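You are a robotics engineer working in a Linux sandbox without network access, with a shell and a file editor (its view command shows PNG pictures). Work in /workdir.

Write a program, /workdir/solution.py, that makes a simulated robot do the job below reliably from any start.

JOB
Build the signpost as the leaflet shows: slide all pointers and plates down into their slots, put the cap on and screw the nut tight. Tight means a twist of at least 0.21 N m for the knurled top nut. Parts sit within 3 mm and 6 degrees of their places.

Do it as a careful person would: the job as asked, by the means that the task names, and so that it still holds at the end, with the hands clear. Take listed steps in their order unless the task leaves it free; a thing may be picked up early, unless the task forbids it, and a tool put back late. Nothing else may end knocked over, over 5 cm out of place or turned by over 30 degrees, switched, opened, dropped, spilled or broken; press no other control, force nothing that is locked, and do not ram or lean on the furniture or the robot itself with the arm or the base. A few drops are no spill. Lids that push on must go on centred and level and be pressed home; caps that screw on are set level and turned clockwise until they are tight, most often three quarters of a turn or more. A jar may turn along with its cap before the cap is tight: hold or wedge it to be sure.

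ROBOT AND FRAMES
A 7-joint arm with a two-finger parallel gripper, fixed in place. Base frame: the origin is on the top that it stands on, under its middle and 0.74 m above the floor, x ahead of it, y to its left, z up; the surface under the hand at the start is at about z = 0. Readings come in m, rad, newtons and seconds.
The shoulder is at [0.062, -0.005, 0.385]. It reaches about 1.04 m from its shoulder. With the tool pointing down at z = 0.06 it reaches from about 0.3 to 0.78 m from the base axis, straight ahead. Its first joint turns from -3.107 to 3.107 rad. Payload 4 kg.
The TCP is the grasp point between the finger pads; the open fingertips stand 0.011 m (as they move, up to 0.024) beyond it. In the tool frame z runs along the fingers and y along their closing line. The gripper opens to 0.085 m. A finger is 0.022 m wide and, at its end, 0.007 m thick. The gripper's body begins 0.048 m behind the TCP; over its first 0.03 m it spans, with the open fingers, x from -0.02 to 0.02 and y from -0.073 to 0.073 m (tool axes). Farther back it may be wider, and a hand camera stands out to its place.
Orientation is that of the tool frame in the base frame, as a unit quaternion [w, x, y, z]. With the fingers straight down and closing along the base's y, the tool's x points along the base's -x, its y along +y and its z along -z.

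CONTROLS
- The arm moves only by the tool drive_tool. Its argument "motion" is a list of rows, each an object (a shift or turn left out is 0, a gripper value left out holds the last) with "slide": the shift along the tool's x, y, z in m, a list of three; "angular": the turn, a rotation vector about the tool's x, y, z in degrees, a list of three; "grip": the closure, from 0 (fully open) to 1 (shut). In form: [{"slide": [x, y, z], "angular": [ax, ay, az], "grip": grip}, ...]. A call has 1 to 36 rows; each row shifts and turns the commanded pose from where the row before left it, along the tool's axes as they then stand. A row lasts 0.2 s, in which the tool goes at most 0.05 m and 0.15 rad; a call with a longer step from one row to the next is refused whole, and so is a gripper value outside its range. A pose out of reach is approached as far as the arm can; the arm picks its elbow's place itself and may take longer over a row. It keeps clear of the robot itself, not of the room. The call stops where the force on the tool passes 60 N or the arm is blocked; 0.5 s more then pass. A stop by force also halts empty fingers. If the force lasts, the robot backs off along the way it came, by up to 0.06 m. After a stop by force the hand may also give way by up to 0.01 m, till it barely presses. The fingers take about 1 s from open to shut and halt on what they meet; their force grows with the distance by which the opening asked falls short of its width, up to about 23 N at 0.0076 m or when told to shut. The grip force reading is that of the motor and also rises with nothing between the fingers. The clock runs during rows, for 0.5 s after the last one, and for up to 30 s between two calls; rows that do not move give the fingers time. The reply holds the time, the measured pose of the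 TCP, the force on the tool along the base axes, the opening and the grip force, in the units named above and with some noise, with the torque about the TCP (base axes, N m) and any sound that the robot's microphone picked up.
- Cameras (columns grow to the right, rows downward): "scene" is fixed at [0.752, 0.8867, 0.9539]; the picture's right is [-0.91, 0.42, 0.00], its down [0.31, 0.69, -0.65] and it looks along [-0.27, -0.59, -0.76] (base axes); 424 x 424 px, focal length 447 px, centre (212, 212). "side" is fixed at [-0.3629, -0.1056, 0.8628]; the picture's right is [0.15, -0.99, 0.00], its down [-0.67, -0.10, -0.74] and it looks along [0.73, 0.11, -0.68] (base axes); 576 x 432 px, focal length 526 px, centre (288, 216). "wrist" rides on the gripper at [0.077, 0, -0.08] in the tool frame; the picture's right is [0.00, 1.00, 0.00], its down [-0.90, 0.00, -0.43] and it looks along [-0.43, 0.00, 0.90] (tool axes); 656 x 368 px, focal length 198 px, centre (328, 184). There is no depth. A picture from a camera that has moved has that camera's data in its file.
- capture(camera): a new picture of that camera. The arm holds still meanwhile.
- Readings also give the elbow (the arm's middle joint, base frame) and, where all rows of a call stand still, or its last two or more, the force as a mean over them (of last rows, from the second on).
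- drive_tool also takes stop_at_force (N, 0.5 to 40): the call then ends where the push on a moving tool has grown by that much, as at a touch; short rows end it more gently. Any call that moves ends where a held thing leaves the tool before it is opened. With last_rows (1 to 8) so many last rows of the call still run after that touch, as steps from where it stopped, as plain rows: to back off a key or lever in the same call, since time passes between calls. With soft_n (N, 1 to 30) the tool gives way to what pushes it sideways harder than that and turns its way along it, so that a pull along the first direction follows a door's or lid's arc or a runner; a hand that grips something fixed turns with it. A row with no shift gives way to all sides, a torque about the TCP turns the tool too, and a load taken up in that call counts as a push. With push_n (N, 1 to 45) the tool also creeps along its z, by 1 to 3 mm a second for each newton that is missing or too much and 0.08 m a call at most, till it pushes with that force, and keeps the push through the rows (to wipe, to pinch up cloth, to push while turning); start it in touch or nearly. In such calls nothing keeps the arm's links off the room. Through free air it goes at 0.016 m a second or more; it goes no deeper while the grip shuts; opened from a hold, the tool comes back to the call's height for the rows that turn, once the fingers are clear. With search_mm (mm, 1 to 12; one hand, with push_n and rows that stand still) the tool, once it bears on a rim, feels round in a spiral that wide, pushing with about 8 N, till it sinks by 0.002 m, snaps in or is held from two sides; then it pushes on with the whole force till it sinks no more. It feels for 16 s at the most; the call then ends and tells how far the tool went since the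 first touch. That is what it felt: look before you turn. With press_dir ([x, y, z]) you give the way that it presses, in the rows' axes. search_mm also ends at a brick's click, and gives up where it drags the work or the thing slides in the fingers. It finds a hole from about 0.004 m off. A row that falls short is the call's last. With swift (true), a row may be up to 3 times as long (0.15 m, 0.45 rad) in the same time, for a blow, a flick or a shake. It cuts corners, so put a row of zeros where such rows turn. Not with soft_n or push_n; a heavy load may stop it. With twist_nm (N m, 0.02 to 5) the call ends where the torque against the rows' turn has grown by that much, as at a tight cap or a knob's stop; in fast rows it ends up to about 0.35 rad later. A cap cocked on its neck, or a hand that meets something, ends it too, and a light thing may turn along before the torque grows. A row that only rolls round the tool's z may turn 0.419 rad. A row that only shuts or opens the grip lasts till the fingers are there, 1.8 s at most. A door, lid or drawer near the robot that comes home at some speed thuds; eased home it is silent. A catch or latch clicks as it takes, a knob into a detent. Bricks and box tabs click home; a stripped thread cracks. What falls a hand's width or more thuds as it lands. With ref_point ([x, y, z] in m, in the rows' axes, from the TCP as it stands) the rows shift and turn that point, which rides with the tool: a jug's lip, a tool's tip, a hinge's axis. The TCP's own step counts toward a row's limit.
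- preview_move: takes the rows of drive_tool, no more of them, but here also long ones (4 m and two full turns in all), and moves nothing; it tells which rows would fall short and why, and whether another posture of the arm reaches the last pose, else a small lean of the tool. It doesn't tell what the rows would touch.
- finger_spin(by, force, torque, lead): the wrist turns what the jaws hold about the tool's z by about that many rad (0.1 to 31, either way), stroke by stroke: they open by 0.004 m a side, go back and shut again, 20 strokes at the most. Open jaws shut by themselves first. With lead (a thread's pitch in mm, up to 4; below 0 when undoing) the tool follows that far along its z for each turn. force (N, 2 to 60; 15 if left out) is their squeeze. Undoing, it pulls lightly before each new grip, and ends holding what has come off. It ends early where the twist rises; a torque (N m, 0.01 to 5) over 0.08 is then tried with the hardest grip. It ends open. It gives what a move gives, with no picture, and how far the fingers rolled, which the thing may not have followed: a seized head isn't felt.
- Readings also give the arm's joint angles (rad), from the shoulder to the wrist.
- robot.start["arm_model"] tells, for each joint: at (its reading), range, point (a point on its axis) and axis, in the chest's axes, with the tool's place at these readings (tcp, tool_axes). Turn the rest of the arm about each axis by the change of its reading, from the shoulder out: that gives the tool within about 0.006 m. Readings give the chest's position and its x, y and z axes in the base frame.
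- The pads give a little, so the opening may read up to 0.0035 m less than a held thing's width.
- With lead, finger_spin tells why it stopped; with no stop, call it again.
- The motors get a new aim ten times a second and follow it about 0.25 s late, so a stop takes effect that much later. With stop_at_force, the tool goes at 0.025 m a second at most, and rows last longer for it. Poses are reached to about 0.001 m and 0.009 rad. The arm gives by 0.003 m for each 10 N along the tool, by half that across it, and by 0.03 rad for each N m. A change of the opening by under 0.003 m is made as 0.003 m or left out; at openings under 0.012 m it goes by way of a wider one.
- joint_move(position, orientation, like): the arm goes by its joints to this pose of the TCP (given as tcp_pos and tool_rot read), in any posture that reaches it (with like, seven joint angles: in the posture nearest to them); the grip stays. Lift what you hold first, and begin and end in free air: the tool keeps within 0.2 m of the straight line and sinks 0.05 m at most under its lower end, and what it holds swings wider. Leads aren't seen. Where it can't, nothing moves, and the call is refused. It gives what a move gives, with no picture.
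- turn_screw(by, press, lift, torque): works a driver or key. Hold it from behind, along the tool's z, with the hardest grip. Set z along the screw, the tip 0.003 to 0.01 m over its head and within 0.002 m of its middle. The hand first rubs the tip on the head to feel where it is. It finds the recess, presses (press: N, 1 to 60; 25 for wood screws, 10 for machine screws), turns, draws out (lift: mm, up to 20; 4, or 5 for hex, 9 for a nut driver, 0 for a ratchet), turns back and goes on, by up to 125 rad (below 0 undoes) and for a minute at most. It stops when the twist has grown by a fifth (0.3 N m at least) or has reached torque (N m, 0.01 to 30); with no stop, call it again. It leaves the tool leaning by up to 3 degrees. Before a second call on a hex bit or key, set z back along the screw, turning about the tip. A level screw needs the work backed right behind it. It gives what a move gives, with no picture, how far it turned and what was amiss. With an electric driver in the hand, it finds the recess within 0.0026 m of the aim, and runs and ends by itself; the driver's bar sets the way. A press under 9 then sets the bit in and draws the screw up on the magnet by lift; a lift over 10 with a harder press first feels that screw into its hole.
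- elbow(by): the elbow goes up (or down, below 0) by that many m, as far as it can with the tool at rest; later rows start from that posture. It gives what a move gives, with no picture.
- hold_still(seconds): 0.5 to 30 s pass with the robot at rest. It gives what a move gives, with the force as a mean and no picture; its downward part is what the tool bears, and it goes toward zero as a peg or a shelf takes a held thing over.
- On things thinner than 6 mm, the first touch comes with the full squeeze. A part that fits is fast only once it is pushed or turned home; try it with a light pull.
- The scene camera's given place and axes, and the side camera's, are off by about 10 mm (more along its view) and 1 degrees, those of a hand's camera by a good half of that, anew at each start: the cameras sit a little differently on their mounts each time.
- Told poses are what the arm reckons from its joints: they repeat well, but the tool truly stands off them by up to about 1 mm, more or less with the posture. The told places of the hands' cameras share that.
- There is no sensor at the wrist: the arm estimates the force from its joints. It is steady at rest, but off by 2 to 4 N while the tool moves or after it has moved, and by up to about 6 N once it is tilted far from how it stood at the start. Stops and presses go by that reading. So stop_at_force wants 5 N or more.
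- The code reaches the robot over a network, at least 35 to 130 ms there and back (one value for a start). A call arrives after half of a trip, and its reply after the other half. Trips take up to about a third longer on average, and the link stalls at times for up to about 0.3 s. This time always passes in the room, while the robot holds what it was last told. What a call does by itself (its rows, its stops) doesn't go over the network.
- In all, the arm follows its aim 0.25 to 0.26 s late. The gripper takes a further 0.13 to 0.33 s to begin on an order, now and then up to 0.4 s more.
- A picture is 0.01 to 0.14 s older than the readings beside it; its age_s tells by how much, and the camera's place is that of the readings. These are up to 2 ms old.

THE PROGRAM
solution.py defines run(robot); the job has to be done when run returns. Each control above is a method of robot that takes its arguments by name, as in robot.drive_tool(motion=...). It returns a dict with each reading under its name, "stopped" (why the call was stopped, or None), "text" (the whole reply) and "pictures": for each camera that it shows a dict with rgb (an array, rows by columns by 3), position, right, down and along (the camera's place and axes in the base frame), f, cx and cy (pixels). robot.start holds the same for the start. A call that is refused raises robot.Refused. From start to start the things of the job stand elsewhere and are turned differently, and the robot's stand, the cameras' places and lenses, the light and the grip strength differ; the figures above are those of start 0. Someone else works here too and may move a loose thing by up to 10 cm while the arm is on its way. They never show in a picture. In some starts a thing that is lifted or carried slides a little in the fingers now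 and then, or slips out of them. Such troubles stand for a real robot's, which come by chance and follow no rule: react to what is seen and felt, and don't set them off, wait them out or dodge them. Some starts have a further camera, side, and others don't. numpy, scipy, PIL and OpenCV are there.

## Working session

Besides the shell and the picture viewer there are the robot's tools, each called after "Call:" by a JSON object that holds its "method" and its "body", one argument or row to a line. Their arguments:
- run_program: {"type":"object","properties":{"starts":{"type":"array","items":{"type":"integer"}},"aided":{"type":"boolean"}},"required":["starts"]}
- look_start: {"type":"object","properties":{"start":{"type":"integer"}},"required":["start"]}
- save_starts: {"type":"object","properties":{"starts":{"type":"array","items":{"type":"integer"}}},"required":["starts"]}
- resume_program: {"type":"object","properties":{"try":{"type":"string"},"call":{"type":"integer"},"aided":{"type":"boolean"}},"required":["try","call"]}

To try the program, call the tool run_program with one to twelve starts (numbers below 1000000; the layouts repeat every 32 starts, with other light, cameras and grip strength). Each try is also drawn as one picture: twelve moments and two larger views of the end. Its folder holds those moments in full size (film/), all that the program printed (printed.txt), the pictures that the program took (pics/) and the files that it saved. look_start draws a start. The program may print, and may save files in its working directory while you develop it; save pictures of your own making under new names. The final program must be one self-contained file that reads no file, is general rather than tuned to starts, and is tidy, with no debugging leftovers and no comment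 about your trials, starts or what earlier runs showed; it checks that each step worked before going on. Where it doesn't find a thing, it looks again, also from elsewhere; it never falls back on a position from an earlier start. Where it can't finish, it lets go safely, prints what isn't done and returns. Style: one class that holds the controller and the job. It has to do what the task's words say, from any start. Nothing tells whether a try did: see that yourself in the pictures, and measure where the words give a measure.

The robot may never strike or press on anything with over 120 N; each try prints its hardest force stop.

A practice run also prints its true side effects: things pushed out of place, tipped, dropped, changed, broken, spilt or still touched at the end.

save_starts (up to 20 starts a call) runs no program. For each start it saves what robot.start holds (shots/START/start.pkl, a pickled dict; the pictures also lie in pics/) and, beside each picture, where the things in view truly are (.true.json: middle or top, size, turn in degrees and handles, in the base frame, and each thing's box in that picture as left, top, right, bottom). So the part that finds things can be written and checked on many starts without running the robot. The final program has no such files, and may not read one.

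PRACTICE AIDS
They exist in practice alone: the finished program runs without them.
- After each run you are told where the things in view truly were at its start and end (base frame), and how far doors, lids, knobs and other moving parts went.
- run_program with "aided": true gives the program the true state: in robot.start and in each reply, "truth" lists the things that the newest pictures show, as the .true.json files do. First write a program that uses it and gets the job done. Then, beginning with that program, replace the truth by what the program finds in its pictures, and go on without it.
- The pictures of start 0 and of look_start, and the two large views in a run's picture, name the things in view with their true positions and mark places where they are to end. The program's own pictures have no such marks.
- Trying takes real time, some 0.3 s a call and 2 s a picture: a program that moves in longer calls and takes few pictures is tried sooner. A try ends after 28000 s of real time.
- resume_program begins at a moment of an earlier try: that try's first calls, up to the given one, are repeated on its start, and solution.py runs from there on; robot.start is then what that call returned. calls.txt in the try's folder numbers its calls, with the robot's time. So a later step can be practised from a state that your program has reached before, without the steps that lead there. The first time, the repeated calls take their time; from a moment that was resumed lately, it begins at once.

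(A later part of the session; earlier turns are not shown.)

```bash
cd /workdir; cat src/d_arm.py src/e_ctrl.py
```

```text
# ---------------------------------------------------------------- the arm

def arm_model(start):
    """The joints' axes at the start's readings, in the base frame, and what the closed-form solver needs."""
    told = start['arm_model']
    chest = frame(start['chest axes'], start['chest position'])
    axes = unit(np.array(told['axis']) @ chest[:3, :3].T)
    arm = SimpleNamespace(at=np.array(told['at']), limits=np.array(told['range']), points=apply(chest, told['point']),
                          axes=axes, cross=np.array([np.cross(np.eye(3), a) for a in axes]),
                          tool=chest @ frame(told['tool_axes'], told['tcp']))
    tool, joints, _ = forward(arm, np.zeros(7))
    arm.shoulder = np.r_[joints[0, 0, :2], joints[0, 1, 2]]
    arm.upper, arm.fore, arm.hand = np.diff(np.r_[joints[0, [1, 3, 5], 2], tool[0, 2, 3]])
    arm.upright = tool[0, :3, :3]
    return arm


def forward(arm, angles):
    """For rows of joint angles: the tool's poses, and the joints' points and axes."""
    change = np.atleast_2d(angles) - arm.at
    moved = np.tile(np.eye(4), (len(change), 1, 1))
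    points, axes = np.empty((2, len(change), 7, 3))
    for j, (point, cross) in enumerate(zip(arm.points, arm.cross)):
        points[:, j] = moved[:, :3, :3] @ point + moved[:, :3, 3]
        axes[:, j] = moved[:, :3, :3] @ arm.axes[j]
        angle = change[:, j, None, None]
        moved[:, :3, :3] = moved[:, :3, :3] @ (np.eye(3) + np.sin(angle) * cross + (1 - np.cos(angle)) * cross @ cross)
        moved[:, :3, 3] = points[:, j] - moved[:, :3, :3] @ point
    return moved @ arm.tool, points, axes


def settle(arm, poses, angles, steps=8):
    """The joint angles near the given ones that reach the poses, and by how far they miss."""
    angles = np.atleast_2d(angles).copy()
    for _ in range(steps):
        tool, points, axes = forward(arm, angles)
        twist = Rotation.from_matrix(poses[..., :3, :3] @ tool[:, :3, :3].transpose(0, 2, 1)).as_rotvec()
        error = np.c_[poses[..., :3, 3] - tool[:, :3, 3], 0.3 * twist]
        rates = np.concatenate([np.cross(axes, tool[:, None, :3, 3] - points), 0.3 * axes], 2)
        pull = np.linalg.solve(rates.transpose(0, 2, 1) @ rates + 1e-4 * np.eye(6), error[..., None])
        angles += np.clip((rates @ pull)[..., 0], -0.3, 0.3)
    return angles, np.linalg.norm(error, axis=1)


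def postures(arm, poses, swivel):
    """Closed-form joint angles with the elbow swung out of the vertical by swivel, leaving out the small
    offsets of the links. The wrist always bends the same way. Rows out of reach have a straight elbow."""
    reach = poses[:, :3, 3] - arm.hand * poses[:, :3, 2] - arm.shoulder
    length = np.linalg.norm(reach, axis=1)
    way = unit(reach)
    above = unit(UP - way * way[:, 2:])
    lift = np.arccos(np.clip((arm.upper ** 2 + length ** 2 - arm.fore ** 2) / (2 * arm.upper * length), -1, 1))
    aside = np.cos(swivel) * above + np.sin(swivel) * np.cross(way, above)
    upper = np.cos(lift)[:, None] * way + np.sin(lift)[:, None] * aside
    ahead = np.where((upper[:, :2] * way[:, :2]).sum(1) < 0, -1, 1)
    first, second = np.arctan2(ahead * upper[:, 1], ahead * upper[:, 0]), ahead * np.arccos(upper[:, 2].clip(-1, 1))
    fore = Rotation.from_euler('ZY', np.c_[first, second]).inv().apply(unit(reach - arm.upper * upper))
    third, fourth = -np.arctan2(fore[:, 1], fore[:, 0]), np.arccos(fore[:, 2].clip(-1, 1))
    elbow = Rotation.from_euler('ZY', np.c_[first, second]) * Rotation.from_euler('ZY', np.c_[-third, fourth])
    wrist = elbow.inv().as_matrix() @ poses[:, :3, :3] @ arm.upright.T
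    return np.c_[first, second, third, fourth, -np.arctan2(wrist[:, 1, 2], wrist[:, 0, 2]),
                 np.arccos(wrist[:, 2, 2].clip(-1, 1)), -np.arctan2(wrist[:, 2, 1], -wrist[:, 2, 0])]


def strain(arm, angles):
    """How awkward postures are: 0 well inside the joints' ranges, infinite outside them."""
    room = np.minimum(angles - arm.limits[:, 0] - [0, 0, 0, 0.17, 0, 0, 0], arm.limits[:, 1] - angles)
    return np.where(room.min(-1) > 0.03, (np.maximum(0, 1 - room / 0.4) ** 2).sum(-1), np.inf)


def box(pose, low, high):
    """An obstacle: the box from low to high (mm) in the frame of the pose."""
    low, high = np.array(low) / 1000, np.array(high) / 1000
    return SimpleNamespace(local=inverse(pose @ shift(*(low + high) / 2)), half=(high - low) / 2)


def gaps(balls, boxes):
    """For rows of balls: each row's least gap to any of the boxes, up to FAR."""
    def distance(points, obstacle):
        out = np.abs(apply(obstacle.local, points)) - obstacle.half
        return np.sqrt((np.maximum(out, 0) ** 2).sum(-1)) + np.minimum(out.max(-1), 0)
    middle = balls[..., :3].mean(1)
    size = (np.linalg.norm(balls[..., :3] - middle[:, None], axis=2) + balls[..., 3]).max(1)
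    least = np.full(len(balls), FAR)
    for obstacle in boxes:
        near = distance(middle, obstacle) - size < least
        if near.any():
            least[near] = np.minimum(least[near], (distance(balls[near, :, :3], obstacle) - balls[near, :, 3]).min(1))
    return least


def carried(poses, balls):
    """Balls of the tool frame, placed at each of the poses."""
    centres = apply_each(poses, balls[:, :3])
    return np.concatenate([centres, np.broadcast_to(balls[:, 3:], (*centres.shape[:2], 1))], 2)


def arm_balls(points):
    """The arm as balls, from its joints' points; the first six are the upper arm and the elbow."""
    links = [(1, 3, s, 0.058) for s in (0.2, 0.36, 0.52, 0.68, 0.84)] + [(3, 5, 0, 0.072)]
    links += [(3, 5, s, 0.052) for s in (0.2, 0.4, 0.6, 0.8)] + [(5, 6, 0, 0.057)]
    links += [(5, 6, s, 0.045) for s in (0.25, 0.5, 0.75)]
    a, b, share, radius = np.array(links).T
    centres = points[:, a.astype(int)] * (1 - share[:, None]) + points[:, b.astype(int)] * share[:, None]
    return np.concatenate([centres, np.broadcast_to(radius[:, None], (*centres.shape[:2], 1))], 2)


FAR = 0.08
ROBOT_STAND = [box(np.eye(4), (-105, -145, 0), (120, 225, 103)), box(np.eye(4), (-85, 145, 0), (-15, 215, 1500))]
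ROBOT_COLUMN = box(np.eye(4), (5, -55, 0), (115, 55, 440))
TABLE = box(np.eye(4), (-3000, -3000, -1000), (3000, 3000, 0))


def stance_costs(kind):
    """For each stance and hold: what it costs to set the part down so from that hold."""
    holds, costs = HOLDS[kind], []
    for stance, cost in STANCES[kind]:
        gap = np.zeros(len(holds.gape))
        for gape in np.unique(holds.gape):
            rows = holds.gape == gape
            gap[rows] = gaps(carried(stance @ holds.grip[rows], hand_balls(gape)), [TABLE])
        slant = np.arccos(-(stance @ holds.grip)[:, 2, 2].clip(-1, 1))
        costs.append(np.where((gap > 0.001) & (slant < 1.65), cost + 0.3 * slant, np.inf))
    return np.array(costs)


SETTING_DOWN = {kind: stance_costs(kind) for kind in STANCES}


# ---------------------------------------------------------------- the controller and the job

BACK = 0.05                     # the hand's straight way to a part and away from it
LIFT = 0.045                    # a part's straight way up from the table
HOVER = 0.03                    # and down to the post
ENGAGED = 0.04                  # a T that is this deep in its slot slides on by itself
STRAIGHT_WRIST = 0.2            # rad; with its wrist straighter than this, a pose does not fix the arm's posture
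LEVERS = np.array([3, 3, 2, 2, 1.2, 1.2, 0.6])      # about how far each joint moves the hand, in proportion
DOUBTFUL = 0.25                 # a likeness that is worth a closer look
REGRASP = 4                     # what setting a part down to grasp it anew counts among the costs

Setback = RuntimeError          # a step did not work: the job looks again and takes another go at it


class SignpostBuilder:
    """The controller and the job."""

    def __init__(self, robot):
        self.robot = robot
        self.arm = arm_model(robot.start)
        self.chance = np.random.default_rng(0)
        self.read(robot.start)
        self.aim = self.tool                    # the commanded pose
        self.mount = None                       # the hand camera's pose in the tool frame
        self.post = None
        self.room = [TABLE]                     # what never moves, as boxes
        self.things = {}                        # where the other things were last seen
        self.done = []
        self.on_post = None                     # the part that went to the post and is yet to be checked there
        self.held = None                        # the part in the hand, and its hold
        self.hold = None
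        self.grasped = None                     # its pose in the tool frame at the grasp, and as last measured
        self.in_hand = None

    # ------------------------------------------------------------ moving

    def read(self, reply):
        w, x, y, z = reply['tool_rot']
        self.tool = frame(Rotation.from_quat([x, y, z, w]).as_matrix().T, reply['tcp_pos'])
        self.angles = np.array(reply['joint angles'])
        self.opening = reply['width']
        self.reply = reply
        return reply

    def drive(self, poses, step=0.02, **options):
        """Go straight from pose to pose. Tells why the arm stopped short, or None."""
        rows, at = [], self.aim
        for goal in poses:
            change = step_of(inverse(at) @ goal)
            count = int(np.ceil(max(np.linalg.norm(change[:3]) / step, np.linalg.norm(change[3:]) / 0.1, 1)))
            rows += [at @ nudge(change * (k + 1) / count) for k in range(count)]
            at = goal
        for first in range(0, len(rows), 36):
            part = rows[first:first + 36]
            steps = [step_of(inverse(a) @ b) for a, b in zip([self.aim] + part, part)]
            motion = [{'slide': s[:3].tolist(), 'angular': np.degrees(s[3:]).tolist()} for s in steps]
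            stopped = self.read(self.robot.drive_tool(motion=motion, **options))['stopped']
            if stopped or np.abs(step_of(inverse(part[-1]) @ self.tool) / [1, 1, 1, 8, 8, 8]).max() > 0.006:
                self.aim = self.tool
                return stopped or 'it fell short'
            self.aim = part[-1]
        return None

    def move(self, *poses, **options):
        """Drive through free air."""
        stopped = self.drive(poses, **options)
        if stopped:
            raise Setback(f'the arm stopped: {stopped}')

    def set_fingers(self, opening):
        self.read(self.robot.drive_tool(motion=[{'grip': float(np.clip(1 - opening / 0.085, 0, 1))}]))

    def obstacles(self, without=(), things=None):
        boxes = list(self.room)
        if self.post is not None and 'leaflet' not in self.things:
            boxes.append(box(self.post, (-650, 100, 0), (650, 440, 275)))
        for name, pose in (self.things if things is None else things).items():
            if name != self.held and name not in without:
                fall = pose[2, 3] - seat_of(name)[2, 3] if name == self.on_post else 0      # it may yet slide down
                boxes += [box(shift(z=-down) @ pose, *bounds) for bounds in BULK[kind_of(name)]
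                          for down in np.linspace(0, fall, int(abs(fall) / 0.02 + 1.9))]
        return boxes

    def own_balls(self):
        """The hand and its load as balls in the tool frame."""
        balls = hand_balls(self.opening)
        return np.vstack([balls, carried(self.in_hand[None], BALLS[kind_of(self.held)])[0]]) if self.held else balls

    def arm_gap(self, angles, boxes, balls):
        """The least gap of the arm's links to the boxes, and of the hand's balls to the arm itself."""
        tool, points, _ = forward(self.arm, angles)
        links, hand = arm_balls(points), carried(tool, balls[::3])
        own = np.linalg.norm(hand[:, :, None, :3] - links[:, None, :9, :3], axis=3)
        own = (own - hand[:, :, None, 3] - links[:, None, :9, 3]).min((1, 2))
        return np.min([gaps(links[:, :10], boxes + ROBOT_STAND), gaps(links[:, 10:], boxes + ROBOT_STAND),
                       gaps(links[:, 6:], [ROBOT_COLUMN]), own], 0)

    @staticmethod
    def hand_gap(poses, boxes, balls):
        return gaps(carried(poses, balls), boxes + ROBOT_STAND + [ROBOT_COLUMN])

    def room_at(self, poses):
        """The gap that the arm, the hand and its load would keep to everything at these poses close by."""
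        boxes, balls = self.obstacles(), self.own_balls()
        angles, miss = settle(self.arm, poses, np.tile(self.angles, (len(poses), 1)))
        gap = np.minimum(self.hand_gap(poses, boxes, balls), self.arm_gap(angles, boxes, balls))
        return np.where((miss < 1e-3) & np.isfinite(strain(self.arm, angles)), gap, -1)

    def posture_costs(self, chains):
        """For chains of tool poses that are driven in one posture: all postures' joint angles, and their costs."""
        angles, costs = [], []
        for swivel in (0, 0.35, -0.35, 0.7, -0.7):
            chain = postures(self.arm, chains.reshape(-1, 4, 4), swivel).reshape(*chains.shape[:2], 7)
            jump = np.abs(np.diff(chain, axis=1, prepend=chain[:, :1])).max((1, 2))
            angles.append(chain)
            costs.append(np.where(jump < 1.2, strain(self.arm, chain).max(1), np.inf)
                         + abs(swivel) + 2 * (chain[..., 5].min(1) < STRAIGHT_WRIST))
        return np.stack(angles, 1), np.stack(costs, 1)

    def reach_costs(self, chains, costs):
        """The costs of the chains with that of their best posture, not yet minding what the arm may meet."""
        costs = np.array(costs, float)
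        open_ = np.isfinite(costs)
        if open_.any():
            costs[open_] += self.posture_costs(chains[open_])[1].min(1)
        return costs

    def choose(self, chains, costs, boxes, balls, travel_cost=0.1):
        """The cheapest chain of tool poses that the arm can follow: its index and first joint angles, or None."""
        indices = np.flatnonzero(np.isfinite(costs))
        if not len(indices):
            return None
        angles, extra = self.posture_costs(chains[indices])
        total = extra + np.asarray(costs)[indices, None] + travel_cost * np.abs(angles[:, :, 0] - self.angles).max(2)
        order = np.argsort(total, axis=None)[:min(np.isfinite(total).sum(), 1200)]
        for first in range(0, len(order), 40):
            index, posture = np.unravel_index(order[first:first + 40], total.shape)
            exact, miss = settle(self.arm, np.vstack(chains[indices[index]]), np.vstack(angles[index, posture]))
            fine = (miss < 5e-4) & np.isfinite(strain(self.arm, exact)) & (self.arm_gap(exact, boxes, balls) > 0.008)
            for k in np.flatnonzero(fine.reshape(len(index), -1).all(1)):
                return indices[index[k]], exact[k * chains.shape[1]]
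        return None

    def route(self, goal, detour):
        """Joint angles to pass, from where the arm is to the goal, that keep it and its load clear of everything.
        detour rules out the plain ways."""
        boxes, balls = self.obstacles(), self.own_balls()
        ends = np.array([self.angles, goal])

        def gaps_at(angles):
            tool = forward(self.arm, angles)[0]
            return tool[:, :3, 3], np.c_[self.hand_gap(tool, boxes, balls), self.arm_gap(angles, boxes, balls)]
        end_places, end_gaps = gaps_at(ends)

        def free(a, b):
            count = int(np.abs((b - a) * LEVERS).sum() / 0.08) + 2
            places, found = gaps_at(np.linspace(a, b, count))
            away = np.linalg.norm(places[:, None] - end_places, axis=2, keepdims=True)
            return (found >= np.minimum((end_gaps - 0.003 + 0.1 * away).min(1), 0.025)).all()

        def raised(angles, height):
            pose = forward(self.arm, angles)[0][0]
            outward = np.linalg.norm(pose[:2, 3]) - np.clip(np.linalg.norm(pose[:2, 3]), 0.4, 0.55)
            pose[:3, 3] += height * (UP - 1.5 * outward * unit(pose[:3, 3] * [1, 1, 0]))
            return np.clip(settle(self.arm, pose, angles, 5)[0][0], *(self.arm.limits + [0.05, -0.05]).T)

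        if not detour and free(*ends):
            return [goal]
        first, last = ([end] + [r for r in (raised(end, h) for h in (0.06, 0.12, 0.2, 0.3))
                                if r[5] > STRAIGHT_WRIST and free(end, r)] for end in ends)
        for _, i, j in sorted((i + j, i, j) for i in range(len(first)) for j in range(len(last)))[1:]:
            if not detour and free(first[i], last[j]):
                return [first[i]][:i] + [last[j]][:j] + [goal]
        return self.explore(first, last, free)

    def explore(self, first, last, free):
        """Grow random trees of postures from both ends of a way until they meet. Each begins with an end and the
        postures that are free from it. Gives the corners of the way, at least two, or None."""
        trees = [[[end]] + [[end, angles] for angles in near] for end, *near in (first, last)]

        def nearest(tree, angles):
            return min(tree, key=lambda way: np.linalg.norm((way[-1] - angles) * LEVERS))
        for side in [0, 1] * 400:
            tree = trees[1 - side if self.chance.random() < 0.2 else side]
            target = self.chance.normal(tree[self.chance.integers(len(tree))][-1], self.chance.uniform(0.1, 0.9))
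            way = nearest(trees[side], target)
            steps = (way[-1] + share * (target - way[-1]) for share in (1, 0.4, 0.15))
            angles = next((step for step in steps if np.isfinite(strain(self.arm, step)) and step[5] > STRAIGHT_WRIST
                           and free(way[-1], step)), None)
            if angles is None:
                continue
            trees[side].append(way + [angles])
            other = nearest(trees[1 - side], angles)
            if free(angles, other[-1]):
                way = (way + [angles] + other[::-1])[::1 - 2 * side]
                for k in range(len(way) - 2, 0, -1):
                    if len(way) > 3 and free(way[k - 1], way[k + 1]):
                        del way[k]
                return way[1:]
        return None

    def swing(self, pose, angles):
        """Take the arm by its joints to the pose, in this posture. Tells whether the robot took the order."""
        x, y, z, w = Rotation.from_matrix(pose[:3, :3]).as_quat().tolist()
        try:
            reply = self.robot.joint_move(position=pose[:3, 3].tolist(), orientation=[w, x, y, z], like=angles.tolist())
        except self.robot.Refused:
            return False
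        self.read(reply)
        self.aim = self.tool if reply['stopped'] else pose
        if reply['stopped']:
            raise Setback(f'the arm stopped: {reply["stopped"]}')
        return True

    def travel(self, pose, corners):
        """Bring the tool to the pose, by way of these joint angles. Tells whether it got there."""
        for corner in corners:
            count = int(np.abs((corner - self.angles) * [1, 1, 1, 1, 0.7, 0.7, 0.4]).max() / 0.9) + 1
            for angles in np.linspace(self.angles, corner, count + 1)[1:-1]:
                if abs(angles[5]) > STRAIGHT_WRIST:
                    self.swing(forward(self.arm, angles)[0][0], angles)
            if not self.swing(pose if corner is corners[-1] else forward(self.arm, corner)[0][0], corner):
                return False
        return True

    def get_clear(self):
        """Draw the hand up or back until it is in free air."""
        for _ in range(6):
            ways = np.array([self.aim, shift(z=0.025) @ self.aim, self.aim @ shift(z=-0.025)])
            gap = self.hand_gap(ways, self.obstacles(), self.own_balls())
            if gap[0] > 0.001:
                return
            self.drive([ways[1 + gap[1:].argmax()]], step=0.01, stop_at_force=10)

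    def go_to_best(self, chains, costs, travel_cost=0.1):
        """Travel to the start of the cheapest of these chains that the arm can get to and follow. Gives its index."""
        costs = np.array(costs, float)
        self.get_clear()
        for _ in range(8):
            choice = self.choose(chains, costs, self.obstacles(), self.own_balls(), travel_cost)
            if choice is None:
                break
            index, goal = choice
            for detour in (False, True):
                corners = self.route(goal, detour)
                if corners is None:
                    break
                if self.travel(chains[index, 0], corners):
                    return index
            costs[index] = np.inf
        raise Setback('no clear way for the arm')

    def go_to_free(self, poses, costs):
        clear = self.hand_gap(poses, self.obstacles(), self.own_balls()) > 0.025
        return self.go_to_best(poses[:, None], np.where(clear, costs, np.inf), 0.3)
```

```bash
cd /workdir; cat src/f_look.py
```

```text
    # ------------------------------------------------------------ looking

    def look(self):
        """A picture of the hand's camera."""
        view = make_view(self.robot.capture(camera='wrist')['pictures']['wrist'])
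        if self.mount is None:
            self.mount = inverse(self.tool) @ view.pose
        view.tool, view.pose = self.tool, self.tool @ self.mount
        links = arm_balls(forward(self.arm, self.angles)[1])[0, :10]
        paint(view.clear, view, [apply(view.tool, part) for part in finger_outlines(self.opening)]
              + [ball[:3] + ball[3] * grid_of(*[(0.8, 0.8)] * 3) for ball in links], 0)
        view.clear = cv2.erode(view.clear, np.ones((5, 5)) if self.post is not None else np.ones((25, 25)))
        return view

    def look_at(self, target, distance, dislike=None):
        """A picture of the target from about that distance. dislike gives a cost for each place of the camera."""
        eyes, costs = [], []
        for side, slant, stretch in product(range(0, 360, 20), (12, 25, 38, 50, 62), (1, 1.3, 1.7)):
            eyes.append(shift(*target) @ turn('z', side) @ turn('y', slant) @ shift(z=distance * stretch))
            costs.append(slant / 40 + 3 * (stretch - 1))
        eyes = np.array(eyes)
        costs = costs + (dislike(eyes[:, :3, 3]) if dislike else np.zeros(len(eyes)))
        rolls = np.array([turn('x', 180) @ turn('z', roll) @ turn('x', -17) for roll in range(30, 360, 60)])
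        poses = (eyes[:, None] @ rolls @ inverse(self.mount)).reshape(-1, 4, 4)
        self.go_to_free(poses, np.repeat(costs, len(rolls)) + np.arccos(-poses[:, 2, 2].clip(-1, 1)))
        return self.look()

    def look_closely(self, name, pose, earlier=(), from_the_side=False):
        """A picture that shows the thing's face unhidden, from another side than the earlier pictures."""
        shape, (length, _), _, _ = KINDS[kind_of(name)]
        middle, marks = middle_of(name, pose), apply(pose, shape.core[::3])
        face = {'pointer': pose[:3, 1], 'plate': pose[:3, 0], 'cap': pose[:3, 2], 'nut': UP}[kind_of(name)]
        one_sided = name == 'house name plate' and face[2] > -0.5 and not any(
            apply(inverse(pose), view.pose[:3, 3])[0] > 0.05 for view in earlier)
        screens = [(POST, self.post), (ROBOT, np.eye(4))]
        screens += [(shape_of(n), p) for n, p in self.things.items() if n != name and n in STEPS]

        def dislike(eyes):
            ways = unit(eyes - middle)
            hidden = [np.any([blocked(s, p, eye, marks, 0.99) for s, p in screens], 0).mean() for eye in eyes]
            same = sum(np.maximum(0, 1 - np.linalg.norm(ways - unit(v.pose[:3, 3] - middle), axis=1) / 0.9)
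                       for v in earlier)
            facing = ways @ face if one_sided else np.abs(ways @ face)
            return (6 * np.array(hidden) + 4 * np.maximum(0, 0.55 - facing) + 4 * same
                    + 6 * from_the_side * ways[:, 2])
        return self.look_at(middle, 0.17 + 0.35 * length, dislike)

    def find_post(self):
        """Find the post, tell its front by the slots, and learn on it how the hand's camera truly sits."""
        views = [make_view(self.robot.capture(camera='scene')['pictures']['scene']), self.look()]
        roll = -np.sign(self.angles[6] + 1e-3) * np.radians(100)
        for _ in range(3):
            for place, votes in post_sites(views):
                if votes > 0.4 or (len(views) == 4 and votes > 0.05):
                    try:
                        return self.inspect_post(place)
                    except Setback:
                        self.room = [TABLE]
            angles = np.r_[self.angles[:6], np.clip(self.angles[6] + roll, -2.8, 2.8)]
            self.travel(forward(self.arm, angles)[0][0], [angles])
            views.append(self.look())
        raise Setback('the post was not found')

    def over_post(self, place, height, degrees):
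        """Take the upright hand over a place, with its camera on the side of one of these bearings."""
        poses = np.array([shift(*place[:2], height) @ turn('z', d) @ shift(x) @ turn('x', 180)
                          for x in (-0.02, 0.01) for d in degrees])
        self.go_to_free(poses, np.repeat([0, 0.5], len(degrees)))
        return self.look()

    def inspect_post(self, place):
        self.room = [TABLE, box(shift(*place), (-70, -70, 0), (70, 70, 255))]
        views = [self.over_post(place, 0.34, range(0, 360, 20))]
        post, match = post_in(views[0], shift(*place), 0.045, range(0, 360, 5))
        if match < 0.3:
            raise Setback('no post here')
        bearing = heading(self.aim)
        for offset in sorted((90, 180, 270), reverse=bool(self.angles[6] > 0)):
            with suppress(Setback):
                views.append(self.over_post(post[:2, 3], 0.305, bearing + offset + np.array([0, 10, -10])))
        views.append(self.over_post(post[:2, 3], 0.42, heading(self.aim) + np.array([0, 15, -15])))
        mount, post, match = calibrate(views, self.mount, post, rough=True)
        if match < 0.35:
            raise Setback('no post here')
        self.mount, self.post = mount, post
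        wall = box(post, (-2000, 1000 * BENCH[1] - 10, 0), (2000, 1000, 2000))
        self.room = [TABLE, wall] + [box(post, *bounds) for bounds in BULK['post']]
        return views

    def refine_post(self, views):
        """Slanted views of the post's top settle what the upright ones leave open."""
        top, slanted = apply(self.post, [0, 0, POST_TOP]), []
        for side in (30, 150, 270):
            wanted = apply(self.post @ shift(z=POST_TOP) @ turn('z', side) @ turn('y', 55), 0.13 * UP)
            slanted.append(self.look_at(top, 0.13, lambda eyes: 40 * np.linalg.norm(eyes - wanted, axis=1)))
        self.mount, self.post, _ = calibrate(views + slanted, self.mount, self.post, rough=False)

    def table_only(self, views, but):
        """The views with all blanked out that is known not to be the thing asked for, or a base of it."""
        for shape, pose in ((ROBOT, np.eye(4)), (POST, self.post), (POST_FOOT, self.post)):
            views = without(views, shape, pose)
        if but == 'leaflet':
            return views
        views = without(views, BENCH_TOP, self.post, outside=True)
        bases = {'plate': ['rack', 'stand'], 'rack': []}.get(kind_of(but), ['rack'])
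        for name, pose in self.things.items():
            if name not in (but, self.held) and kind_of(name) not in bases:
                views = without(views, shape_of(name), pose)
        return views

    def expected(self, name):
        """Poses where the thing is likely to be: where it was, or for a plate beside the other one."""
        if name in self.things:
            return [self.things[name]]
        beside = self.things.get('snowflake plate')
        return [beside @ shift(y=y) for y in (0.09, -0.09)] if name == 'house name plate' and beside is not None else []

    def stand_under_plates(self):
        """The stand shows too little of itself while the plates are in it, but they tell where it is."""
        plates = [self.things.get(name) for name in STEPS if kind_of(name) == 'plate']
        if all(pose is not None and pose[2, 3] > 0.04 for pose in plates):
            a, b = (pose[:2, 3] + 0.0055 * pose[:2, 0] for pose in plates)
            if np.linalg.norm(a - b) < 0.12:
                return shift(*(a + b) / 2) @ turn('z', np.degrees(np.arctan2(*(a - b)[::-1])))
        return None

    def search(self, name, views, close_by=True):
        """The thing's likeness in these views and its pose. The place where it is expected has the first say."""
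        if name == 'plate stand' and self.stand_under_plates() is not None:
            return 1, self.stand_under_plates()
        views, finds = self.table_only(views, name), []

        def weighed(score, pose):
            if name == 'brown pointer' and pose is not None:    # the wooden stands look much like it, but for its words
                score = min(score, 0.7) * (0.3 + 0.85 * ramp(legibility(views, name, pose).max(), 0.3, 0.65))
            return score, pose

        for pose in self.expected(name):
            site = shift(*middle_of(name, pose)[:2]) @ turn('z', heading(pose) + 90 * (kind_of(name) == 'plate'))
            finds += [weighed(*polish(views, name, pose)), weighed(*place_at(views, name, site, self.chance))]
        score, pose = best_of(finds)
        bar = score + 0.3 * (score > DOUBTFUL)
        for site in sites(views, name, self.post, 6 if name == 'brown pointer' else 3) if bar < 0.7 else []:
            found = weighed(*place_at(views, name, site, self.chance))
            if found[0] > bar:
                bar, (score, pose) = found[0], found
        if close_by and score > DOUBTFUL:
            found = weighed(*propped(views, name, pose, self.chance))
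            if found[0] > max(score + 0.1, 0.5):
                score, pose = found
        two_ways = pose is not None and kind_of(name) in ('pointer', 'plate', 'cap')
        return score, turned_over(name, pose) if two_ways and self.right_way_up(name, views, pose) < 0 else pose

    def right_way_up(self, name, views, pose):
        """How strongly its looks, or else where it was before, say that a part's top is where this pose has it."""
        likely = pose[2, 2]
        for last in self.expected(name):        # a sign that topples falls with its top away from where it stood
            likely += pose[:3, 2] @ (last[:3, 2] + 10 * (middle_of(name, pose) - middle_of(name, last)) * [1, 1, 0])
        if kind_of(name) == 'pointer':
            up, down = legibility(views, name, pose).T
            return np.maximum(up, down) ** 2 @ (up - down) + 0.01 * likely
        if kind_of(name) == 'cap':
            return 3 * likely + sum(recess_lead(view, pose) for view in views)
        return 0.005 * likely + (top_heaviness(views, pose) if name == 'house name plate' else 0)

    def survey(self, views, names):
        """Look over the table's four quarters and note where these things are. Gives those that are in doubt."""
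        views, doubtful = list(views), []
        marks = apply(self.post @ shift(*self.chance.uniform(-0.04, 0.04, 2)), lattice((-300, 300), (-170, 130), [0]))
        for mark in sorted(marks, key=lambda m: np.arctan2(m[1], m[0]) * np.sign(-self.tool[1, 3])):
            with suppress(Setback):
                views.append(self.look_at(mark, 0.42))
        for name in names:
            self.things.pop(name, None)
            score, pose = self.search(name, views, close_by=False)
            if score > (0.05 if name in STEPS else DOUBTFUL):
                self.things[name] = pose
            if score < 0.5:
                doubtful.append(name)
        return doubtful

    def locate(self, name):
        """Measure a thing's pose from close by, and look for it if it is not where it was. Gives the pictures."""
        earlier = []
        for _ in range(6):
            if name not in self.things:
                self.survey(earlier, [name])
                continue
            before = self.things[name]
            views = [self.look_closely(name, before, earlier[-1:])]
            views.append(self.look_closely(name, before, views))
            earlier += views
            score, pose = self.search(name, views)
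            if score > 0.37 and np.linalg.norm(middle_of(name, pose) - middle_of(name, before)) < 0.05:
                self.things[name] = pose
                self.check_neighbours(name, views)
                return views
            if score <= 0.37:                   # it may have been moved between the two pictures
                score, pose = self.search(name, views[1:])
            if score > 0.37:
                self.things[name] = pose
            else:
                self.survey(earlier, [name])
        self.things.pop(name, None)
        raise Setback(f'the {name} was not found')

    def loose(self, but):
        """The other parts that are known to lie about."""
        return [name for name in STEPS if name not in (but, *self.done) and name in self.things]

    def apart(self, name, other):
        return np.linalg.norm(middle_of(name, self.things[name]) - middle_of(other, self.things[other]))

    def check_neighbours(self, name, views):
        """Correct the places of the loose things round a part, where its pictures show them elsewhere."""
        for other in self.loose(name):
            if self.apart(name, other) < 0.16:
                there, _ = polish(self.table_only(views, other), other, self.things[other])
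                score, pose = self.search(other, views) if there < 0.3 else (0, None)
                if score > 0.5:
                    self.things[other] = pose

    def gauge(self):
        """Measure how the held part sits between the fingers, against three different backgrounds.
        Tells whether it shows there, and still much as it was grasped."""
        start, views = self.aim, [self.look()]
        for side in (1, -1):
            aside = shift(z=0.008) @ start @ [shift(0.4 * y, y) for y in side * np.array([0.035, 0.02, 0.008, 0])]
            self.move(aside[np.minimum(self.room_at(aside), 0.008).argmax()])
            views.append(self.look())
        self.move(start)
        self.check_grip()
        match, pose = between_fingers(views, self.mount, self.held, self.grasped)
        if match > 0.3:
            self.in_hand = pose
        return match > 0.3 and abs(step_of(pose @ inverse(self.grasped))[4]) < np.radians(12)

    def sight_post(self, view):
        """By how much this picture shows the post shifted: the arm's own small errors differ with its posture."""
        screens = [(shape_of(self.held), view.tool @ self.in_hand)]
        screens += [(shape_of(name), self.things[name]) for name in self.done]
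        seen = fit(POST, self.post, [view], np.array([0.0006, 0.0006, 0, 0, 0, 0]), (2.5, 1.5, 1.2),
                   pair=lambda *given: sharp_edges(*given, screens))
        return seen[:3, 3] - self.post[:3, 3]

    def height_on_post(self, name):
        """How far above its seat the part shows, or None if it isn't on the post."""
        shape, seat = shape_of(name), self.post @ seat_of(name)
        heights = np.arange(-0.003, rise_of(name), 0.001)
        poses, views = np.array([shift(z=h) @ seat for h in heights]), []
        for _ in range(3):
            views.append(self.look_closely(name, seat, views, from_the_side=True))
            scores = (contrast(views[-1:], shape, colour_of(name), seat, poses)
                      + edge_match(views[-1], shape, seat, poses, [(POST, self.post)]))
            if scores.max() > 0.55:
                return heights[scores.argmax()]
        return None
```

```bash
cd /workdir; cat src/g_job.py
```

```text
    # ------------------------------------------------------------ planning

    def pick_costs(self, name, pose, boxes):
        """For each hold on the part at this pose: the tool's poses before, at and after the grasp, and a cost."""
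        kind = kind_of(name)
        holds = HOLDS[kind]
        at = pose @ holds.tipped @ holds.grip
        tips = np.array([(x, y, 1) for x in (-0.011, 0.011) for y in (-0.5, 0.5)])
        tips = tips * np.c_[np.ones(len(at)), holds.width + 0.01, fingertip(holds.width)][:, None]
        lift = np.maximum(0, 0.0005 - at[:, 2, 3] - (tips @ at[:, 2, :3, None])[..., 0].min(1))
        at[:, 2, 3] += lift
        costs = np.where(lift <= holds.spare + 0.001, holds.cost + 80 * lift, np.inf)
        costs[holds.tipped[:, 2, 2] < 1] += np.inf if pose[2, 2] < 0.95 else 3 * (pose[2, 3] > 0.036)
        itself = [box(pose, *bounds) for bounds in BULK[kind]]
        others = [b for b in boxes if b is not TABLE]
        room = self.hand_gap([shift(z=up) for up in (0, 0.03, LIFT)] @ pose, others, BALLS[kind])
        costs += np.inf if room.min() < min(room[0], 0) - 0.002 else 0      # it lies under something
        for gape in np.unique(holds.gape):
            rows = np.flatnonzero((holds.gape == gape) & np.isfinite(costs))
            if len(rows):
                balls, shut = hand_balls(gape), hand_balls(holds.width[rows[0]])
                gap = np.min([self.hand_gap(at[rows] @ shift(z=-back), others, balls) for back in (0, 0.025, BACK)]
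                             + [self.hand_gap(shift(z=up) @ at[rows], others, shut) for up in (0, LIFT)]
                             + [gaps(carried(at[rows], balls[PAD_BALLS:]), [TABLE] + itself) + 0.001,
                                gaps(carried(at[rows], balls[:PAD_BALLS]), [TABLE] + itself) + 0.006], 0)
                costs[rows] += np.where(gap > 0.002, 3 * np.maximum(0, 1 - gap / 0.012) ** 2, np.inf)
        return np.stack([at @ shift(z=-BACK), at, shift(z=LIFT) @ at], 1), costs

    def sight_cost(self, kind, grip):
        """How badly the hand's camera sees, in this grip, the T that has to go into the slot."""
        if kind in ('cap', 'nut'):
            return 0
        camera = grip @ self.mount
        ends = apply(inverse(camera), [(0.004 + 0.005 * (kind == 'plate'), 0, UNDERSIDE[kind] * s) for s in (1, -1)])
        angles = np.degrees(np.arctan2(ends[:, 1], ends[:, 2]))
        ahead = camera[0, 3]
        edge_on = (-0.013 if kind == 'pointer' else -0.006) < ahead < 0.022
        if edge_on or angles.min() < -38 or angles.max() > (6 if kind == 'pointer' else 28):
            return np.inf
        if kind == 'plate':
            return abs(ahead) / 0.1
        return abs(ahead + 0.03) / 0.04 + (ahead > 0) + (max(0, grip[0, 3] - 0.04) / 0.03) ** 1.5

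    def ways_in(self, name, grips, gape):
        """Chains of tool poses that take the part down the post in these grips: the chains, their costs,
        the grip and the seat of each, and how far above that seat the hand lets go."""
        kind, rise = kind_of(name), rise_of(name)
        turns = {'cap': range(0, 360, 90), 'nut': range(0, 360, 30)}.get(kind, [0])
        shorts = [s for s in (0, 0.012, 0.025, 0.05, 0.075, 0.1, 0.125) if s == 0 or s < rise - ENGAGED]
        ways = list(product(range(len(grips)), [seat_of(name) @ turn('z', t) for t in turns], shorts))
        chains = np.array([[shift(z=h) @ self.post @ seat @ grips[k] for h in (rise + HOVER, rise, short, short)]
                           for k, seat, short in ways])
        chains[:, 3] = chains[:, 3] @ shift(z=-BACK)
        boxes, balls = self.obstacles([name]), hand_balls(gape)
        gap = np.min([self.hand_gap(chains[:, k], boxes, balls[PAD_BALLS:]) for k in range(4)]
                     + [self.hand_gap(chains[:, 2], boxes, balls[:PAD_BALLS]) + 0.003], 0)
        costs = np.array([15 * short + 0.3 * (short > 0) + (short > rise - 0.055 > 0) for _, _, short in ways])
        return chains, np.where(gap > 0.004, costs + np.maximum(0, 1 - gap / 0.012), np.inf), ways

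    def working_costs(self, name):
        """For each hold: how much more than in the best one it costs to fit the part to the post in it."""
        holds = HOLDS[kind_of(name)]
        rows = np.flatnonzero(holds.fits)
        chains, costs, ways = self.ways_in(name, holds.grip[rows], holds.gape[rows[0]])
        owners = np.array([way[0] for way in ways])
        sight = np.array([self.sight_cost(kind_of(name), grip) for grip in holds.grip[rows]])
        costs = self.reach_costs(chains, costs + sight[owners])
        boxes, balls = self.obstacles([name]), hand_balls(holds.gape[rows[0]])
        best = np.full(len(holds.fits), np.inf)
        for k, row in enumerate(rows):
            choice = self.choose(chains, np.where(owners == k, costs, np.inf), boxes, balls, 0)
            if choice:
                best[row] = costs[choice[0]]
        return best - min(best.min(), 100)

    def with_sign(self, names):
        """The things as they will stand once these parts are on the post."""
        return {**self.things, **{name: self.post @ seat_of(name) for name in names}}

    def ease_of(self, name, things, more=()):
        """How well the part can be picked up among these things and more boxes: 2 well, 1 just, 0 not."""
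        boxes = self.obstacles([name], things) + list(more)
        chains, costs = self.pick_costs(name, things[name], boxes)
        costs += SETTING_DOWN[kind_of(name)].min(0)
        for ease, limit in ((2, 5), (1, np.inf)):
            if self.choose(chains, np.where(costs < limit, costs, np.inf), boxes, hand_balls(0.05), 0):
                return ease
        return 0

    def in_the_way(self, name):
        """A loose part that bars the way to this one, or that this one would land on or shut in; else None."""
        after, bulk = self.with_sign([name]), np.array(BULK[kind_of(name)])
        fall = [box(shift(z=up) @ after[name], *bounds) for up in (0, 0.05) for bounds in bulk]
        berth = [box(after[name], low - 20, high + 20) for low, high in bulk]
        for other in self.loose(name):
            under = gaps(carried(self.things[other][None], BALLS[kind_of(other)]), fall)[0] < 0.012
            if under or self.ease_of(other, after, berth) < self.ease_of(other, self.things):
                return self.barring(other) or other
        return self.barring(name)

    def barring(self, name):
        """A loose part that has to go before this one can be picked up, or None."""
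        if name not in self.things or self.ease_of(name, self.things):
            return None
        loose = sorted(self.loose(name), key=lambda other: self.apart(name, other))
        for gone in [[other] for other in loose] + [loose]:
            if self.ease_of(name, {other: pose for other, pose in self.things.items() if other not in gone}):
                return next((other for other in gone if self.ease_of(other, self.things)), None)
        return None

    def parking_costs(self, name, worth):
        """Ways to set the held part down where it can be taken up well, given the cost of each hold from then on:
        chains of tool poses, their costs, and the part's poses."""
        kind, grip = kind_of(name), inverse(self.in_hand)
        holds, stance = HOLDS[kind], STANCES[kind][SETTING_DOWN[kind][:, self.hold].argmin()][0]
        now = [b for b in self.obstacles() if b is not TABLE]
        others = now + self.obstacles(things=self.with_sign(list(STEPS)[:list(STEPS).index(name)]))[1:]
        spots = apply(self.post, np.insert(grid_of((BENCH[0] - 0.12, 0.05), (BENCH[1] - 0.12, 0.05)), 2, 0, axis=1))
        spots = spots[np.abs(np.linalg.norm(spots, axis=1) - 0.52) < 0.24]
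        poses = np.array([shift(*spot) @ turn('z', t) @ stance for spot in spots for t in range(0, 360, 30)])
        room = self.hand_gap(poses, others, BALLS[kind])
        poses, room = poses[room > 0.025], room[room > 0.025]
        at = poses @ grip
        chains = np.stack([shift(z=LIFT) @ at, at, at @ shift(z=-BACK)], 1)
        gap = np.min([self.hand_gap(chains[:, k], now, hand_balls(holds.gape[self.hold])) for k in range(3)], 0)
        way = np.linalg.norm(at[:, :3, 3] - self.tool[:3, 3], axis=1)
        costs = self.reach_costs(chains, np.where(gap > 0.012, 2 * (1 - room / FAR) + way, np.inf))
        worth = worth + self.pick_costs(name, shift(0.6) @ stance, [])[1]
        rows = np.argsort(worth)[:np.isfinite(worth).sum()]
        again = np.full(len(poses), 30.0)
        for row in [*rows[:10], *rows[10:66:7]]:
            at = poses @ holds.grip[row]
            clear = np.isfinite(costs) & (self.hand_gap(at, others, hand_balls(holds.gape[row])) > 0.015)
            again = np.minimum(again, self.reach_costs(np.stack([at @ shift(z=-BACK), at], 1),
                                                       np.where(clear, worth[row], np.inf)))
        return chains, costs + again, poses

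    def hold_costs(self, name):
        """For each hold: what it costs from there to the post, with or without a new grasp on the way."""
        working = self.working_costs(name)
        return np.minimum(working, REGRASP + SETTING_DOWN[kind_of(name)].min(0)), working

    # ------------------------------------------------------------ handling

    def check_grip(self):
        """Make sure that the part is still between the fingers."""
        name, width = self.held, HOLDS[kind_of(self.held)].width[self.hold]
        if not 0.5 * width < self.opening < width + 0.004 or self.opening < width - 0.006:
            if name != self.on_post:
                last = self.tool @ self.in_hand
                self.things[name] = shift(*middle_of(name, last)[:2]) @ turn('z', heading(last)) @ rest_of(name).pose
            self.held = None
            raise Setback(f'the {name} is not in the hand')

    def pick(self, name, views, extra):
        """Grasp and lift the part, in the best hold by its own cost and the extra one."""
        kind = kind_of(name)
        holds, shape = HOLDS[kind], KINDS[kind].shape
        chains, costs = self.pick_costs(name, self.things[name], self.obstacles([name]))
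        choice = self.choose(chains, costs + extra, self.obstacles(), hand_balls(0.05))
        if choice is None:
            on_table = apply(self.things[name], np.vstack(shape.corners))[:, 2].min() < 0.005
            if on_table and self.barring(name) is None:
                self.drag(name)
            raise Setback(f'no hold on the {name} was in reach')
        self.set_fingers(holds.gape[choice[0]])
        hold = self.go_to_best(chains, np.where(holds.gape == holds.gape[choice[0]], costs + extra, np.inf))
        last = self.table_only([self.look()], name)
        pose = polish(self.table_only(views, name) + last, name, self.things[name])[1]
        if best_views(last, shape, pose, 1) and likeness(last, shape, colour_of(name), pose) < 0.15:
            raise Setback(f'the {name} has been moved')
        self.things[name] = pose
        before, at, lifted = self.pick_costs(name, pose, self.obstacles([name]))[0][hold]
        self.move(before)
        stopped = self.drive([at], step=0.005, stop_at_force=8)
        if stopped and np.linalg.norm(self.tool[:3, 3] - at[:3, 3]) > 0.003:
            self.drive([before])
            raise Setback(f'the hand met something on its way to the {name}')
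        self.set_fingers(0)
        self.held, self.hold = name, hold
        self.grasped = self.squared(inverse(self.tool) @ pose @ holds.tipped[hold], inverse(holds.grip[hold]))
        self.in_hand = self.grasped
        try:
            self.check_grip()
        except Setback:
            self.things[name] = pose
            self.set_fingers(holds.gape[hold])
            self.drive([before])
            raise
        self.move(lifted, step=0.008, stop_at_force=15)
        self.check_grip()

    @staticmethod
    def squared(in_hand, nominal):
        """The pose in the hand once the pads have centred the part and turned it parallel to themselves."""
        step = step_of(in_hand @ inverse(nominal))
        return nudge(step * [1, 0, 1, 0, 1, 0]) @ nominal

    def drag(self, name):
        """Move a part that no hold can reach along the table, to where one can. The shut fingers press on it and draw
        it, or they shove it from behind."""
        kind, pose, boxes = kind_of(name), self.things[name], self.obstacles([name])
        others, middle = [b for b in boxes if b is not TABLE], middle_of(name, pose)
        body = carried(pose[None], BALLS[kind])[0]
        spots = [middle + x * pose[:3, 0] for x in {'pointer': (0, -0.085, 0.06, 0.085), 'nut': ()}.get(kind, [0])]
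        hands = np.array([shift(z=0.004 + 0.011 * np.sin(np.radians(lean))) @ turn('z', side) @ turn('y', 180 + lean)
                          @ turn('z', roll) @ shift(z=-fingertip(0))
                          for lean, side, roll in product((0, 25, 50, 70), range(0, 360, 30), range(0, 360, 90))])
        moves = []
        for side, length in product(range(0, 360, 30), (0.03, 0.06, 0.09)):
            way = turn('z', side)[:3, 0]
            path = np.array([shift(*share * length * way) @ pose for share in (0, 0.3, 0.6, 1)])
            room, end = self.hand_gap(path, others, BALLS[kind]), path[-1]
            if room.min() < min(room[0], 0) - 0.002 or room[-1] < 0.003:
                continue
            before, after = (max(0.15, abs(np.linalg.norm(spot) - 0.52)) for spot in (middle, middle + length * way))
            ease = self.ease_of(name, {**self.things, name: end})
            if not ease and after > before + 0.002:     # further from the ring where the arm works best
                continue
            cost = 10 * length + 40 * after - 20 * room[-1] - 3 * ease
            trailed = [spot for spot in spots if (spot - middle) @ way >= 0.6 * np.linalg.norm(spot - middle)]
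            moves += [(shift(*spot[:2], (body[:, 2] + body[:, 3]).max()) @ hand, length * way, end, cost, True)
                      for spot in trailed for hand in hands if hand[2, 2] < -0.8]
            behind = middle - way * (((middle - body[:, :3]) @ way + body[:, 3]).max() + 0.016)
            moves += [(shift(*behind[:2]) @ hand, (length + 0.01) * way, end, cost + hand[:3, 2] @ -way, False)
                      for hand in hands if kind != 'pointer']
        if not moves:
            return
        chains = np.array([[start @ shift(z=-0.03), start, shift(*way / 2) @ start, shift(*way) @ start,
                            shift(*way) @ start @ shift(z=-0.03)] for start, way, *_ in moves])
        itself = [box(pose, *bounds) for bounds in BULK[kind]]
        gap = np.min([self.hand_gap(chains[:, k], others, hand_balls(0)) for k in range(5)]
                     + [gaps(carried(chains[:, 1], hand_balls(0)), [TABLE] + itself) + 0.003], 0)
        costs = np.array([move[3] for move in moves]) + 3 * chains[:, 0, 2, 2] + np.maximum(0, 1 - gap / 0.012)
        self.set_fingers(0)
        start, way, end, _, pressing = moves[self.go_to_best(chains, np.where(gap > 0.004, costs, np.inf))]
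        self.move(start, step=0.005, stop_at_force=8)
        if pressing:
            self.drive([shift(z=-start[2, 3]) @ start], step=0.003, stop_at_force=6)
        self.drive([shift(*way) @ self.aim], step=0.005, **({'push_n': 7} if pressing else {'stop_at_force': 8}))
        self.things[name], self.aim = end, self.tool
        self.move(self.aim @ shift(z=-0.03))

    def let_go(self, pose):
        """Open the hand on a part that now rests at this pose, and draw back from it."""
        name = self.held
        self.set_fingers(HOLDS[kind_of(name)].gape[self.hold])
        self.things[name], self.held = pose, None
        self.move(self.aim @ shift(z=-BACK), step=0.01)

    def park(self):
        """Set the held part down on a free spot of the table."""
        chains, costs, poses = self.parking_costs(self.held, self.hold_costs(self.held)[0])
        pose = poses[self.go_to_best(chains, costs, 0.3)]
        self.gauge()
        at = pose @ inverse(self.in_hand)
        self.move(shift(z=0.03) @ at)
        if not self.drive([shift(z=0.005) @ at], step=0.004, stop_at_force=8):
            self.drive([shift(z=-0.0025) @ at], step=0.001, stop_at_force=5)
        self.check_grip()
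        self.let_go(pose)

    def fetch(self, name):
        """Take the part in a hold that suits the post, setting it down to grasp it anew where that is needed."""
        for _ in range(5):
            costs, working = self.hold_costs(name)
            if self.held is None:
                self.pick(name, self.locate(name), costs)
            if working[self.hold] < REGRASP + 1:
                return
            self.park()
        raise Setback(f'no good hold on the {name}')

    def make_way(self, name):
        """Move the parts that are in this one's way to free spots."""
        for _ in range(6):
            other = self.in_the_way(name)
            if other is None:
                return
            self.pick(other, self.locate(other), SETTING_DOWN[kind_of(other)].min(0))
            self.park()

    def feel_in(self, seat, depth):
        """Lower the held part by small steps, steered by eye and pressing only lightly, until it has gone in by
        that depth. Tells whether it has."""
        kind = kind_of(self.held)
        mouth, foot = shift(z=rise_of(self.held)) @ seat, shift(z=UNDERSIDE[kind])
        press = np.clip(0.085e-3 / max(abs(inverse(self.in_hand)[0, 3]), 0.01), 0.0012, 0.0017)
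        sightings, lowest, stuck = [], np.inf, 0
        while stuck < 7:
            if len(sightings) < 3:
                sightings.append(self.sight_post(self.look()))
            goal = shift(*np.mean(sightings, 0)) @ self.post @ mouth @ foot
            error = step_of(inverse(goal) @ self.tool @ self.in_hand @ foot)
            if error[2] < -depth:
                return True
            stuck = 0 if error[2] < lowest - 0.0004 else stuck + 1
            lowest = min(lowest, error[2])
            lead = (self.aim[:3, 3] - self.tool[:3, 3]) @ goal[:3, :3]
            change = -error * (1 if error[2] > 0.008 else 0.5)
            if error[2] < 0.002:
                change[:2] = np.clip(change[:2] + lead[:2], -0.001, 0.001) - lead[:2]
            change[2] = -lead[2] - max(press, 0.7 * (error[2] - 0.002))
            aim = goal @ nudge(change) @ inverse(goal) @ self.aim
            ring = [shift(*0.0003 * stuck * np.array([np.cos(a), np.sin(a)])) @ aim
                    for a in np.arange(8) * np.pi / 3] if stuck > 1 else []
            stopped = self.drive([*ring, aim], step=0.005, stop_at_force=15)
            self.check_grip()
            if stopped:
                break
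        return False

    def over_seat(self, name, travel_cost):
        """Bring the held part over its place. Gives its seat, and how far above it the hand is to let go."""
        chains, costs, ways = self.ways_in(name, [inverse(self.in_hand)], HOLDS[kind_of(name)].gape[self.hold])
        _, seat, short = ways[self.go_to_best(chains, costs, travel_cost)]
        return seat, NUT_START - NUT_SEAT if kind_of(name) == 'nut' else short

    def fit_in(self, name):
        """Take the held part to the post and slide it down as far as the hand can follow."""
        rise = rise_of(name)
        self.over_seat(name, 0.1)
        for _ in range(2):
            if not self.gauge():
                break
            seat, short = self.over_seat(name, 1)

            def height():
                return (self.tool @ self.in_hand)[2, 3] - seat[2, 3]
            self.on_post, self.things[name] = name, shift(z=rise) @ self.post @ seat
            if self.feel_in(seat, rise - 0.002 if kind_of(name) == 'cap' else 0.005):
                self.drive([shift(z=short - height() - 0.001) @ self.aim], step=0.005, stop_at_force=7)
                self.check_grip()
                if height() < max(short + 0.004, rise - 0.055):
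                    return self.let_go(shift(z=max(height(), 0)) @ self.post @ seat)
            self.move(shift(z=rise + HOVER - height()) @ self.aim, step=0.005)
            self.on_post = None
        self.park()
        raise Setback(f'the {name} would not go in')

    def press_down(self, name, height):
        """Push a part that hangs in its slot down with the shut fingers, close to the post."""
        kind, seat, balls = kind_of(name), self.post @ seat_of(name), hand_balls(0)
        ways = list(product(PRESS_AT[kind], range(0, 360, 30), range(0, 91, 15), range(0, 360, 90)))
        at = np.array([seat @ shift(*spot) @ turn('z', side) @ turn('y', 180 + lean) @ turn('z', roll)
                       for spot, side, lean, roll in ways]) @ shift(z=0.007 - fingertip(0))
        chains = np.stack([shift(z=up) @ at for up in (height + 0.03, height / 2 + 0.008, 0.008)], 1)
        gap = np.min([self.hand_gap(chains[:, k], self.obstacles([name]), balls) for k in range(3)]
                     + [gaps(carried(chains[:, 2], balls[PAD_BALLS:]), [box(seat, *b) for b in BULK[kind]])], 0)
        costs = [30 * spot[0] + lean / 40 + abs(np.sin(np.radians(side)) * np.sin(np.radians(2 * lean)))
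                 + 0.5 * (side > 0) for spot, side, lean, _ in ways]
        self.set_fingers(0)
        index = self.go_to_best(chains, np.where(gap > 0.003, costs + np.maximum(0, 1 - gap / 0.012), np.inf))
        self.drive([shift(z=0.004) @ at[index]], step=0.005, stop_at_force=12)
        self.move(chains[index, 0])

    def screw(self, height):
        """Turn the nut, which sits this far above the cap, on by some turns. Tells whether it has come tight."""
        level = NUT_SEAT + np.clip(height, 0, NUT_START - NUT_SEAT) + fingertip(0.03) + 0.005
        at = np.array([self.post @ shift(z=level) @ turn('z', t) @ turn('x', 180) for t in range(0, 360, 15)])
        chains = np.stack([shift(z=BACK) @ at, at], 1)
        angles, costs = self.posture_costs(chains)
        self.set_fingers(HOLDS['nut'].gape[0])
        roll = np.abs(angles[np.arange(len(at)), costs.argmin(1), 0, 6])
        self.move(at[self.go_to_best(chains, roll)], step=0.008, stop_at_force=8)
        stopped = self.read(self.robot.finger_spin(by=15, torque=TWIST, lead=1000 * PITCH))['stopped']
        tight = 'torque asked' in (stopped or '')
        if tight:
            self.read(self.robot.finger_spin(by=0.5, torque=1.4 * TWIST, lead=1000 * PITCH))
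        self.aim = self.tool
        self.set_fingers(HOLDS['nut'].gape[0])
        self.move(shift(z=BACK) @ self.aim)
        return tight

    def send_home(self, name):
        """Look how the part sits on the post, and press or screw it down until it is home."""
        loose = kind_of(name) == 'nut'
        for _ in range(8 if loose else 3):
            height = self.height_on_post(name)
            if height is None:
                self.on_post = None
                del self.things[name]
                raise Setback(f'the {name} is not on the post')
            home = height < 0.0025 and not loose
            self.things[name][2, 3] = seat_of(name)[2, 3] + (0 if home else height)
            if home:
                self.on_post = None
                return
            if kind_of(name) == 'nut':
                loose = not self.screw(height)
            else:
                self.press_down(name, height)
        raise Setback(f'the {name} did not go home')

    # ------------------------------------------------------------ the job

    def get_bearings(self):
        """Find the post and everything round it."""
        views = self.find_post()
        doubtful = self.survey(views, SURVEY_ORDER)
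        self.refine_post(views)
        for name in doubtful:
            if name in STEPS:
                with suppress(Setback):         # it may show once the parts round it are gone
                    self.locate(name)

    def build(self, name):
        """One part of the leaflet's steps."""
        if self.held not in (None, name):
            self.park()
        if self.on_post != name:
            if self.held is None:
                self.make_way(name)
            self.fetch(name)
            self.fit_in(name)
        self.send_home(name)
        self.done.append(name)

    def recover(self):
        """After a setback: get the hand into free air, and see whether it still holds its part."""
        if self.held:
            with suppress(Setback):
                self.check_grip()
        if self.held and self.on_post:
            level = seat_of(self.held)[2, 3] + rise_of(self.held) + HOVER
            self.drive([shift(z=level - (self.tool @ self.in_hand)[2, 3]) @ self.aim], step=0.005, stop_at_force=20)
            self.on_post = None
        else:
            ways = np.array([shift(z=0.03) @ self.aim, self.aim @ shift(z=-0.03)])
            gap = self.hand_gap(ways, self.obstacles(), self.own_balls())
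            self.drive([ways[gap.argmax()]], step=0.01, stop_at_force=10)

    def attempt(self, step, *given):
        """Take up to twenty goes at a step. Tells whether one worked."""
        for _ in range(20):
            try:
                step(*given)
                return True
            except (Setback, self.robot.Refused) as setback:
                print(f'Setback: {setback}.')
                self.recover()
        return False

    def work(self):
        """The whole job. If a step fails for good, set down what is in the hand and tell what is left."""
        if not (self.attempt(self.get_bearings) and all(self.attempt(self.build, name) for name in STEPS)):
            self.attempt(lambda: self.held and self.park())
            print('Not done:', ', '.join(name for name in STEPS if name not in self.done))


def run(robot):
    SignpostBuilder(robot).work()
```

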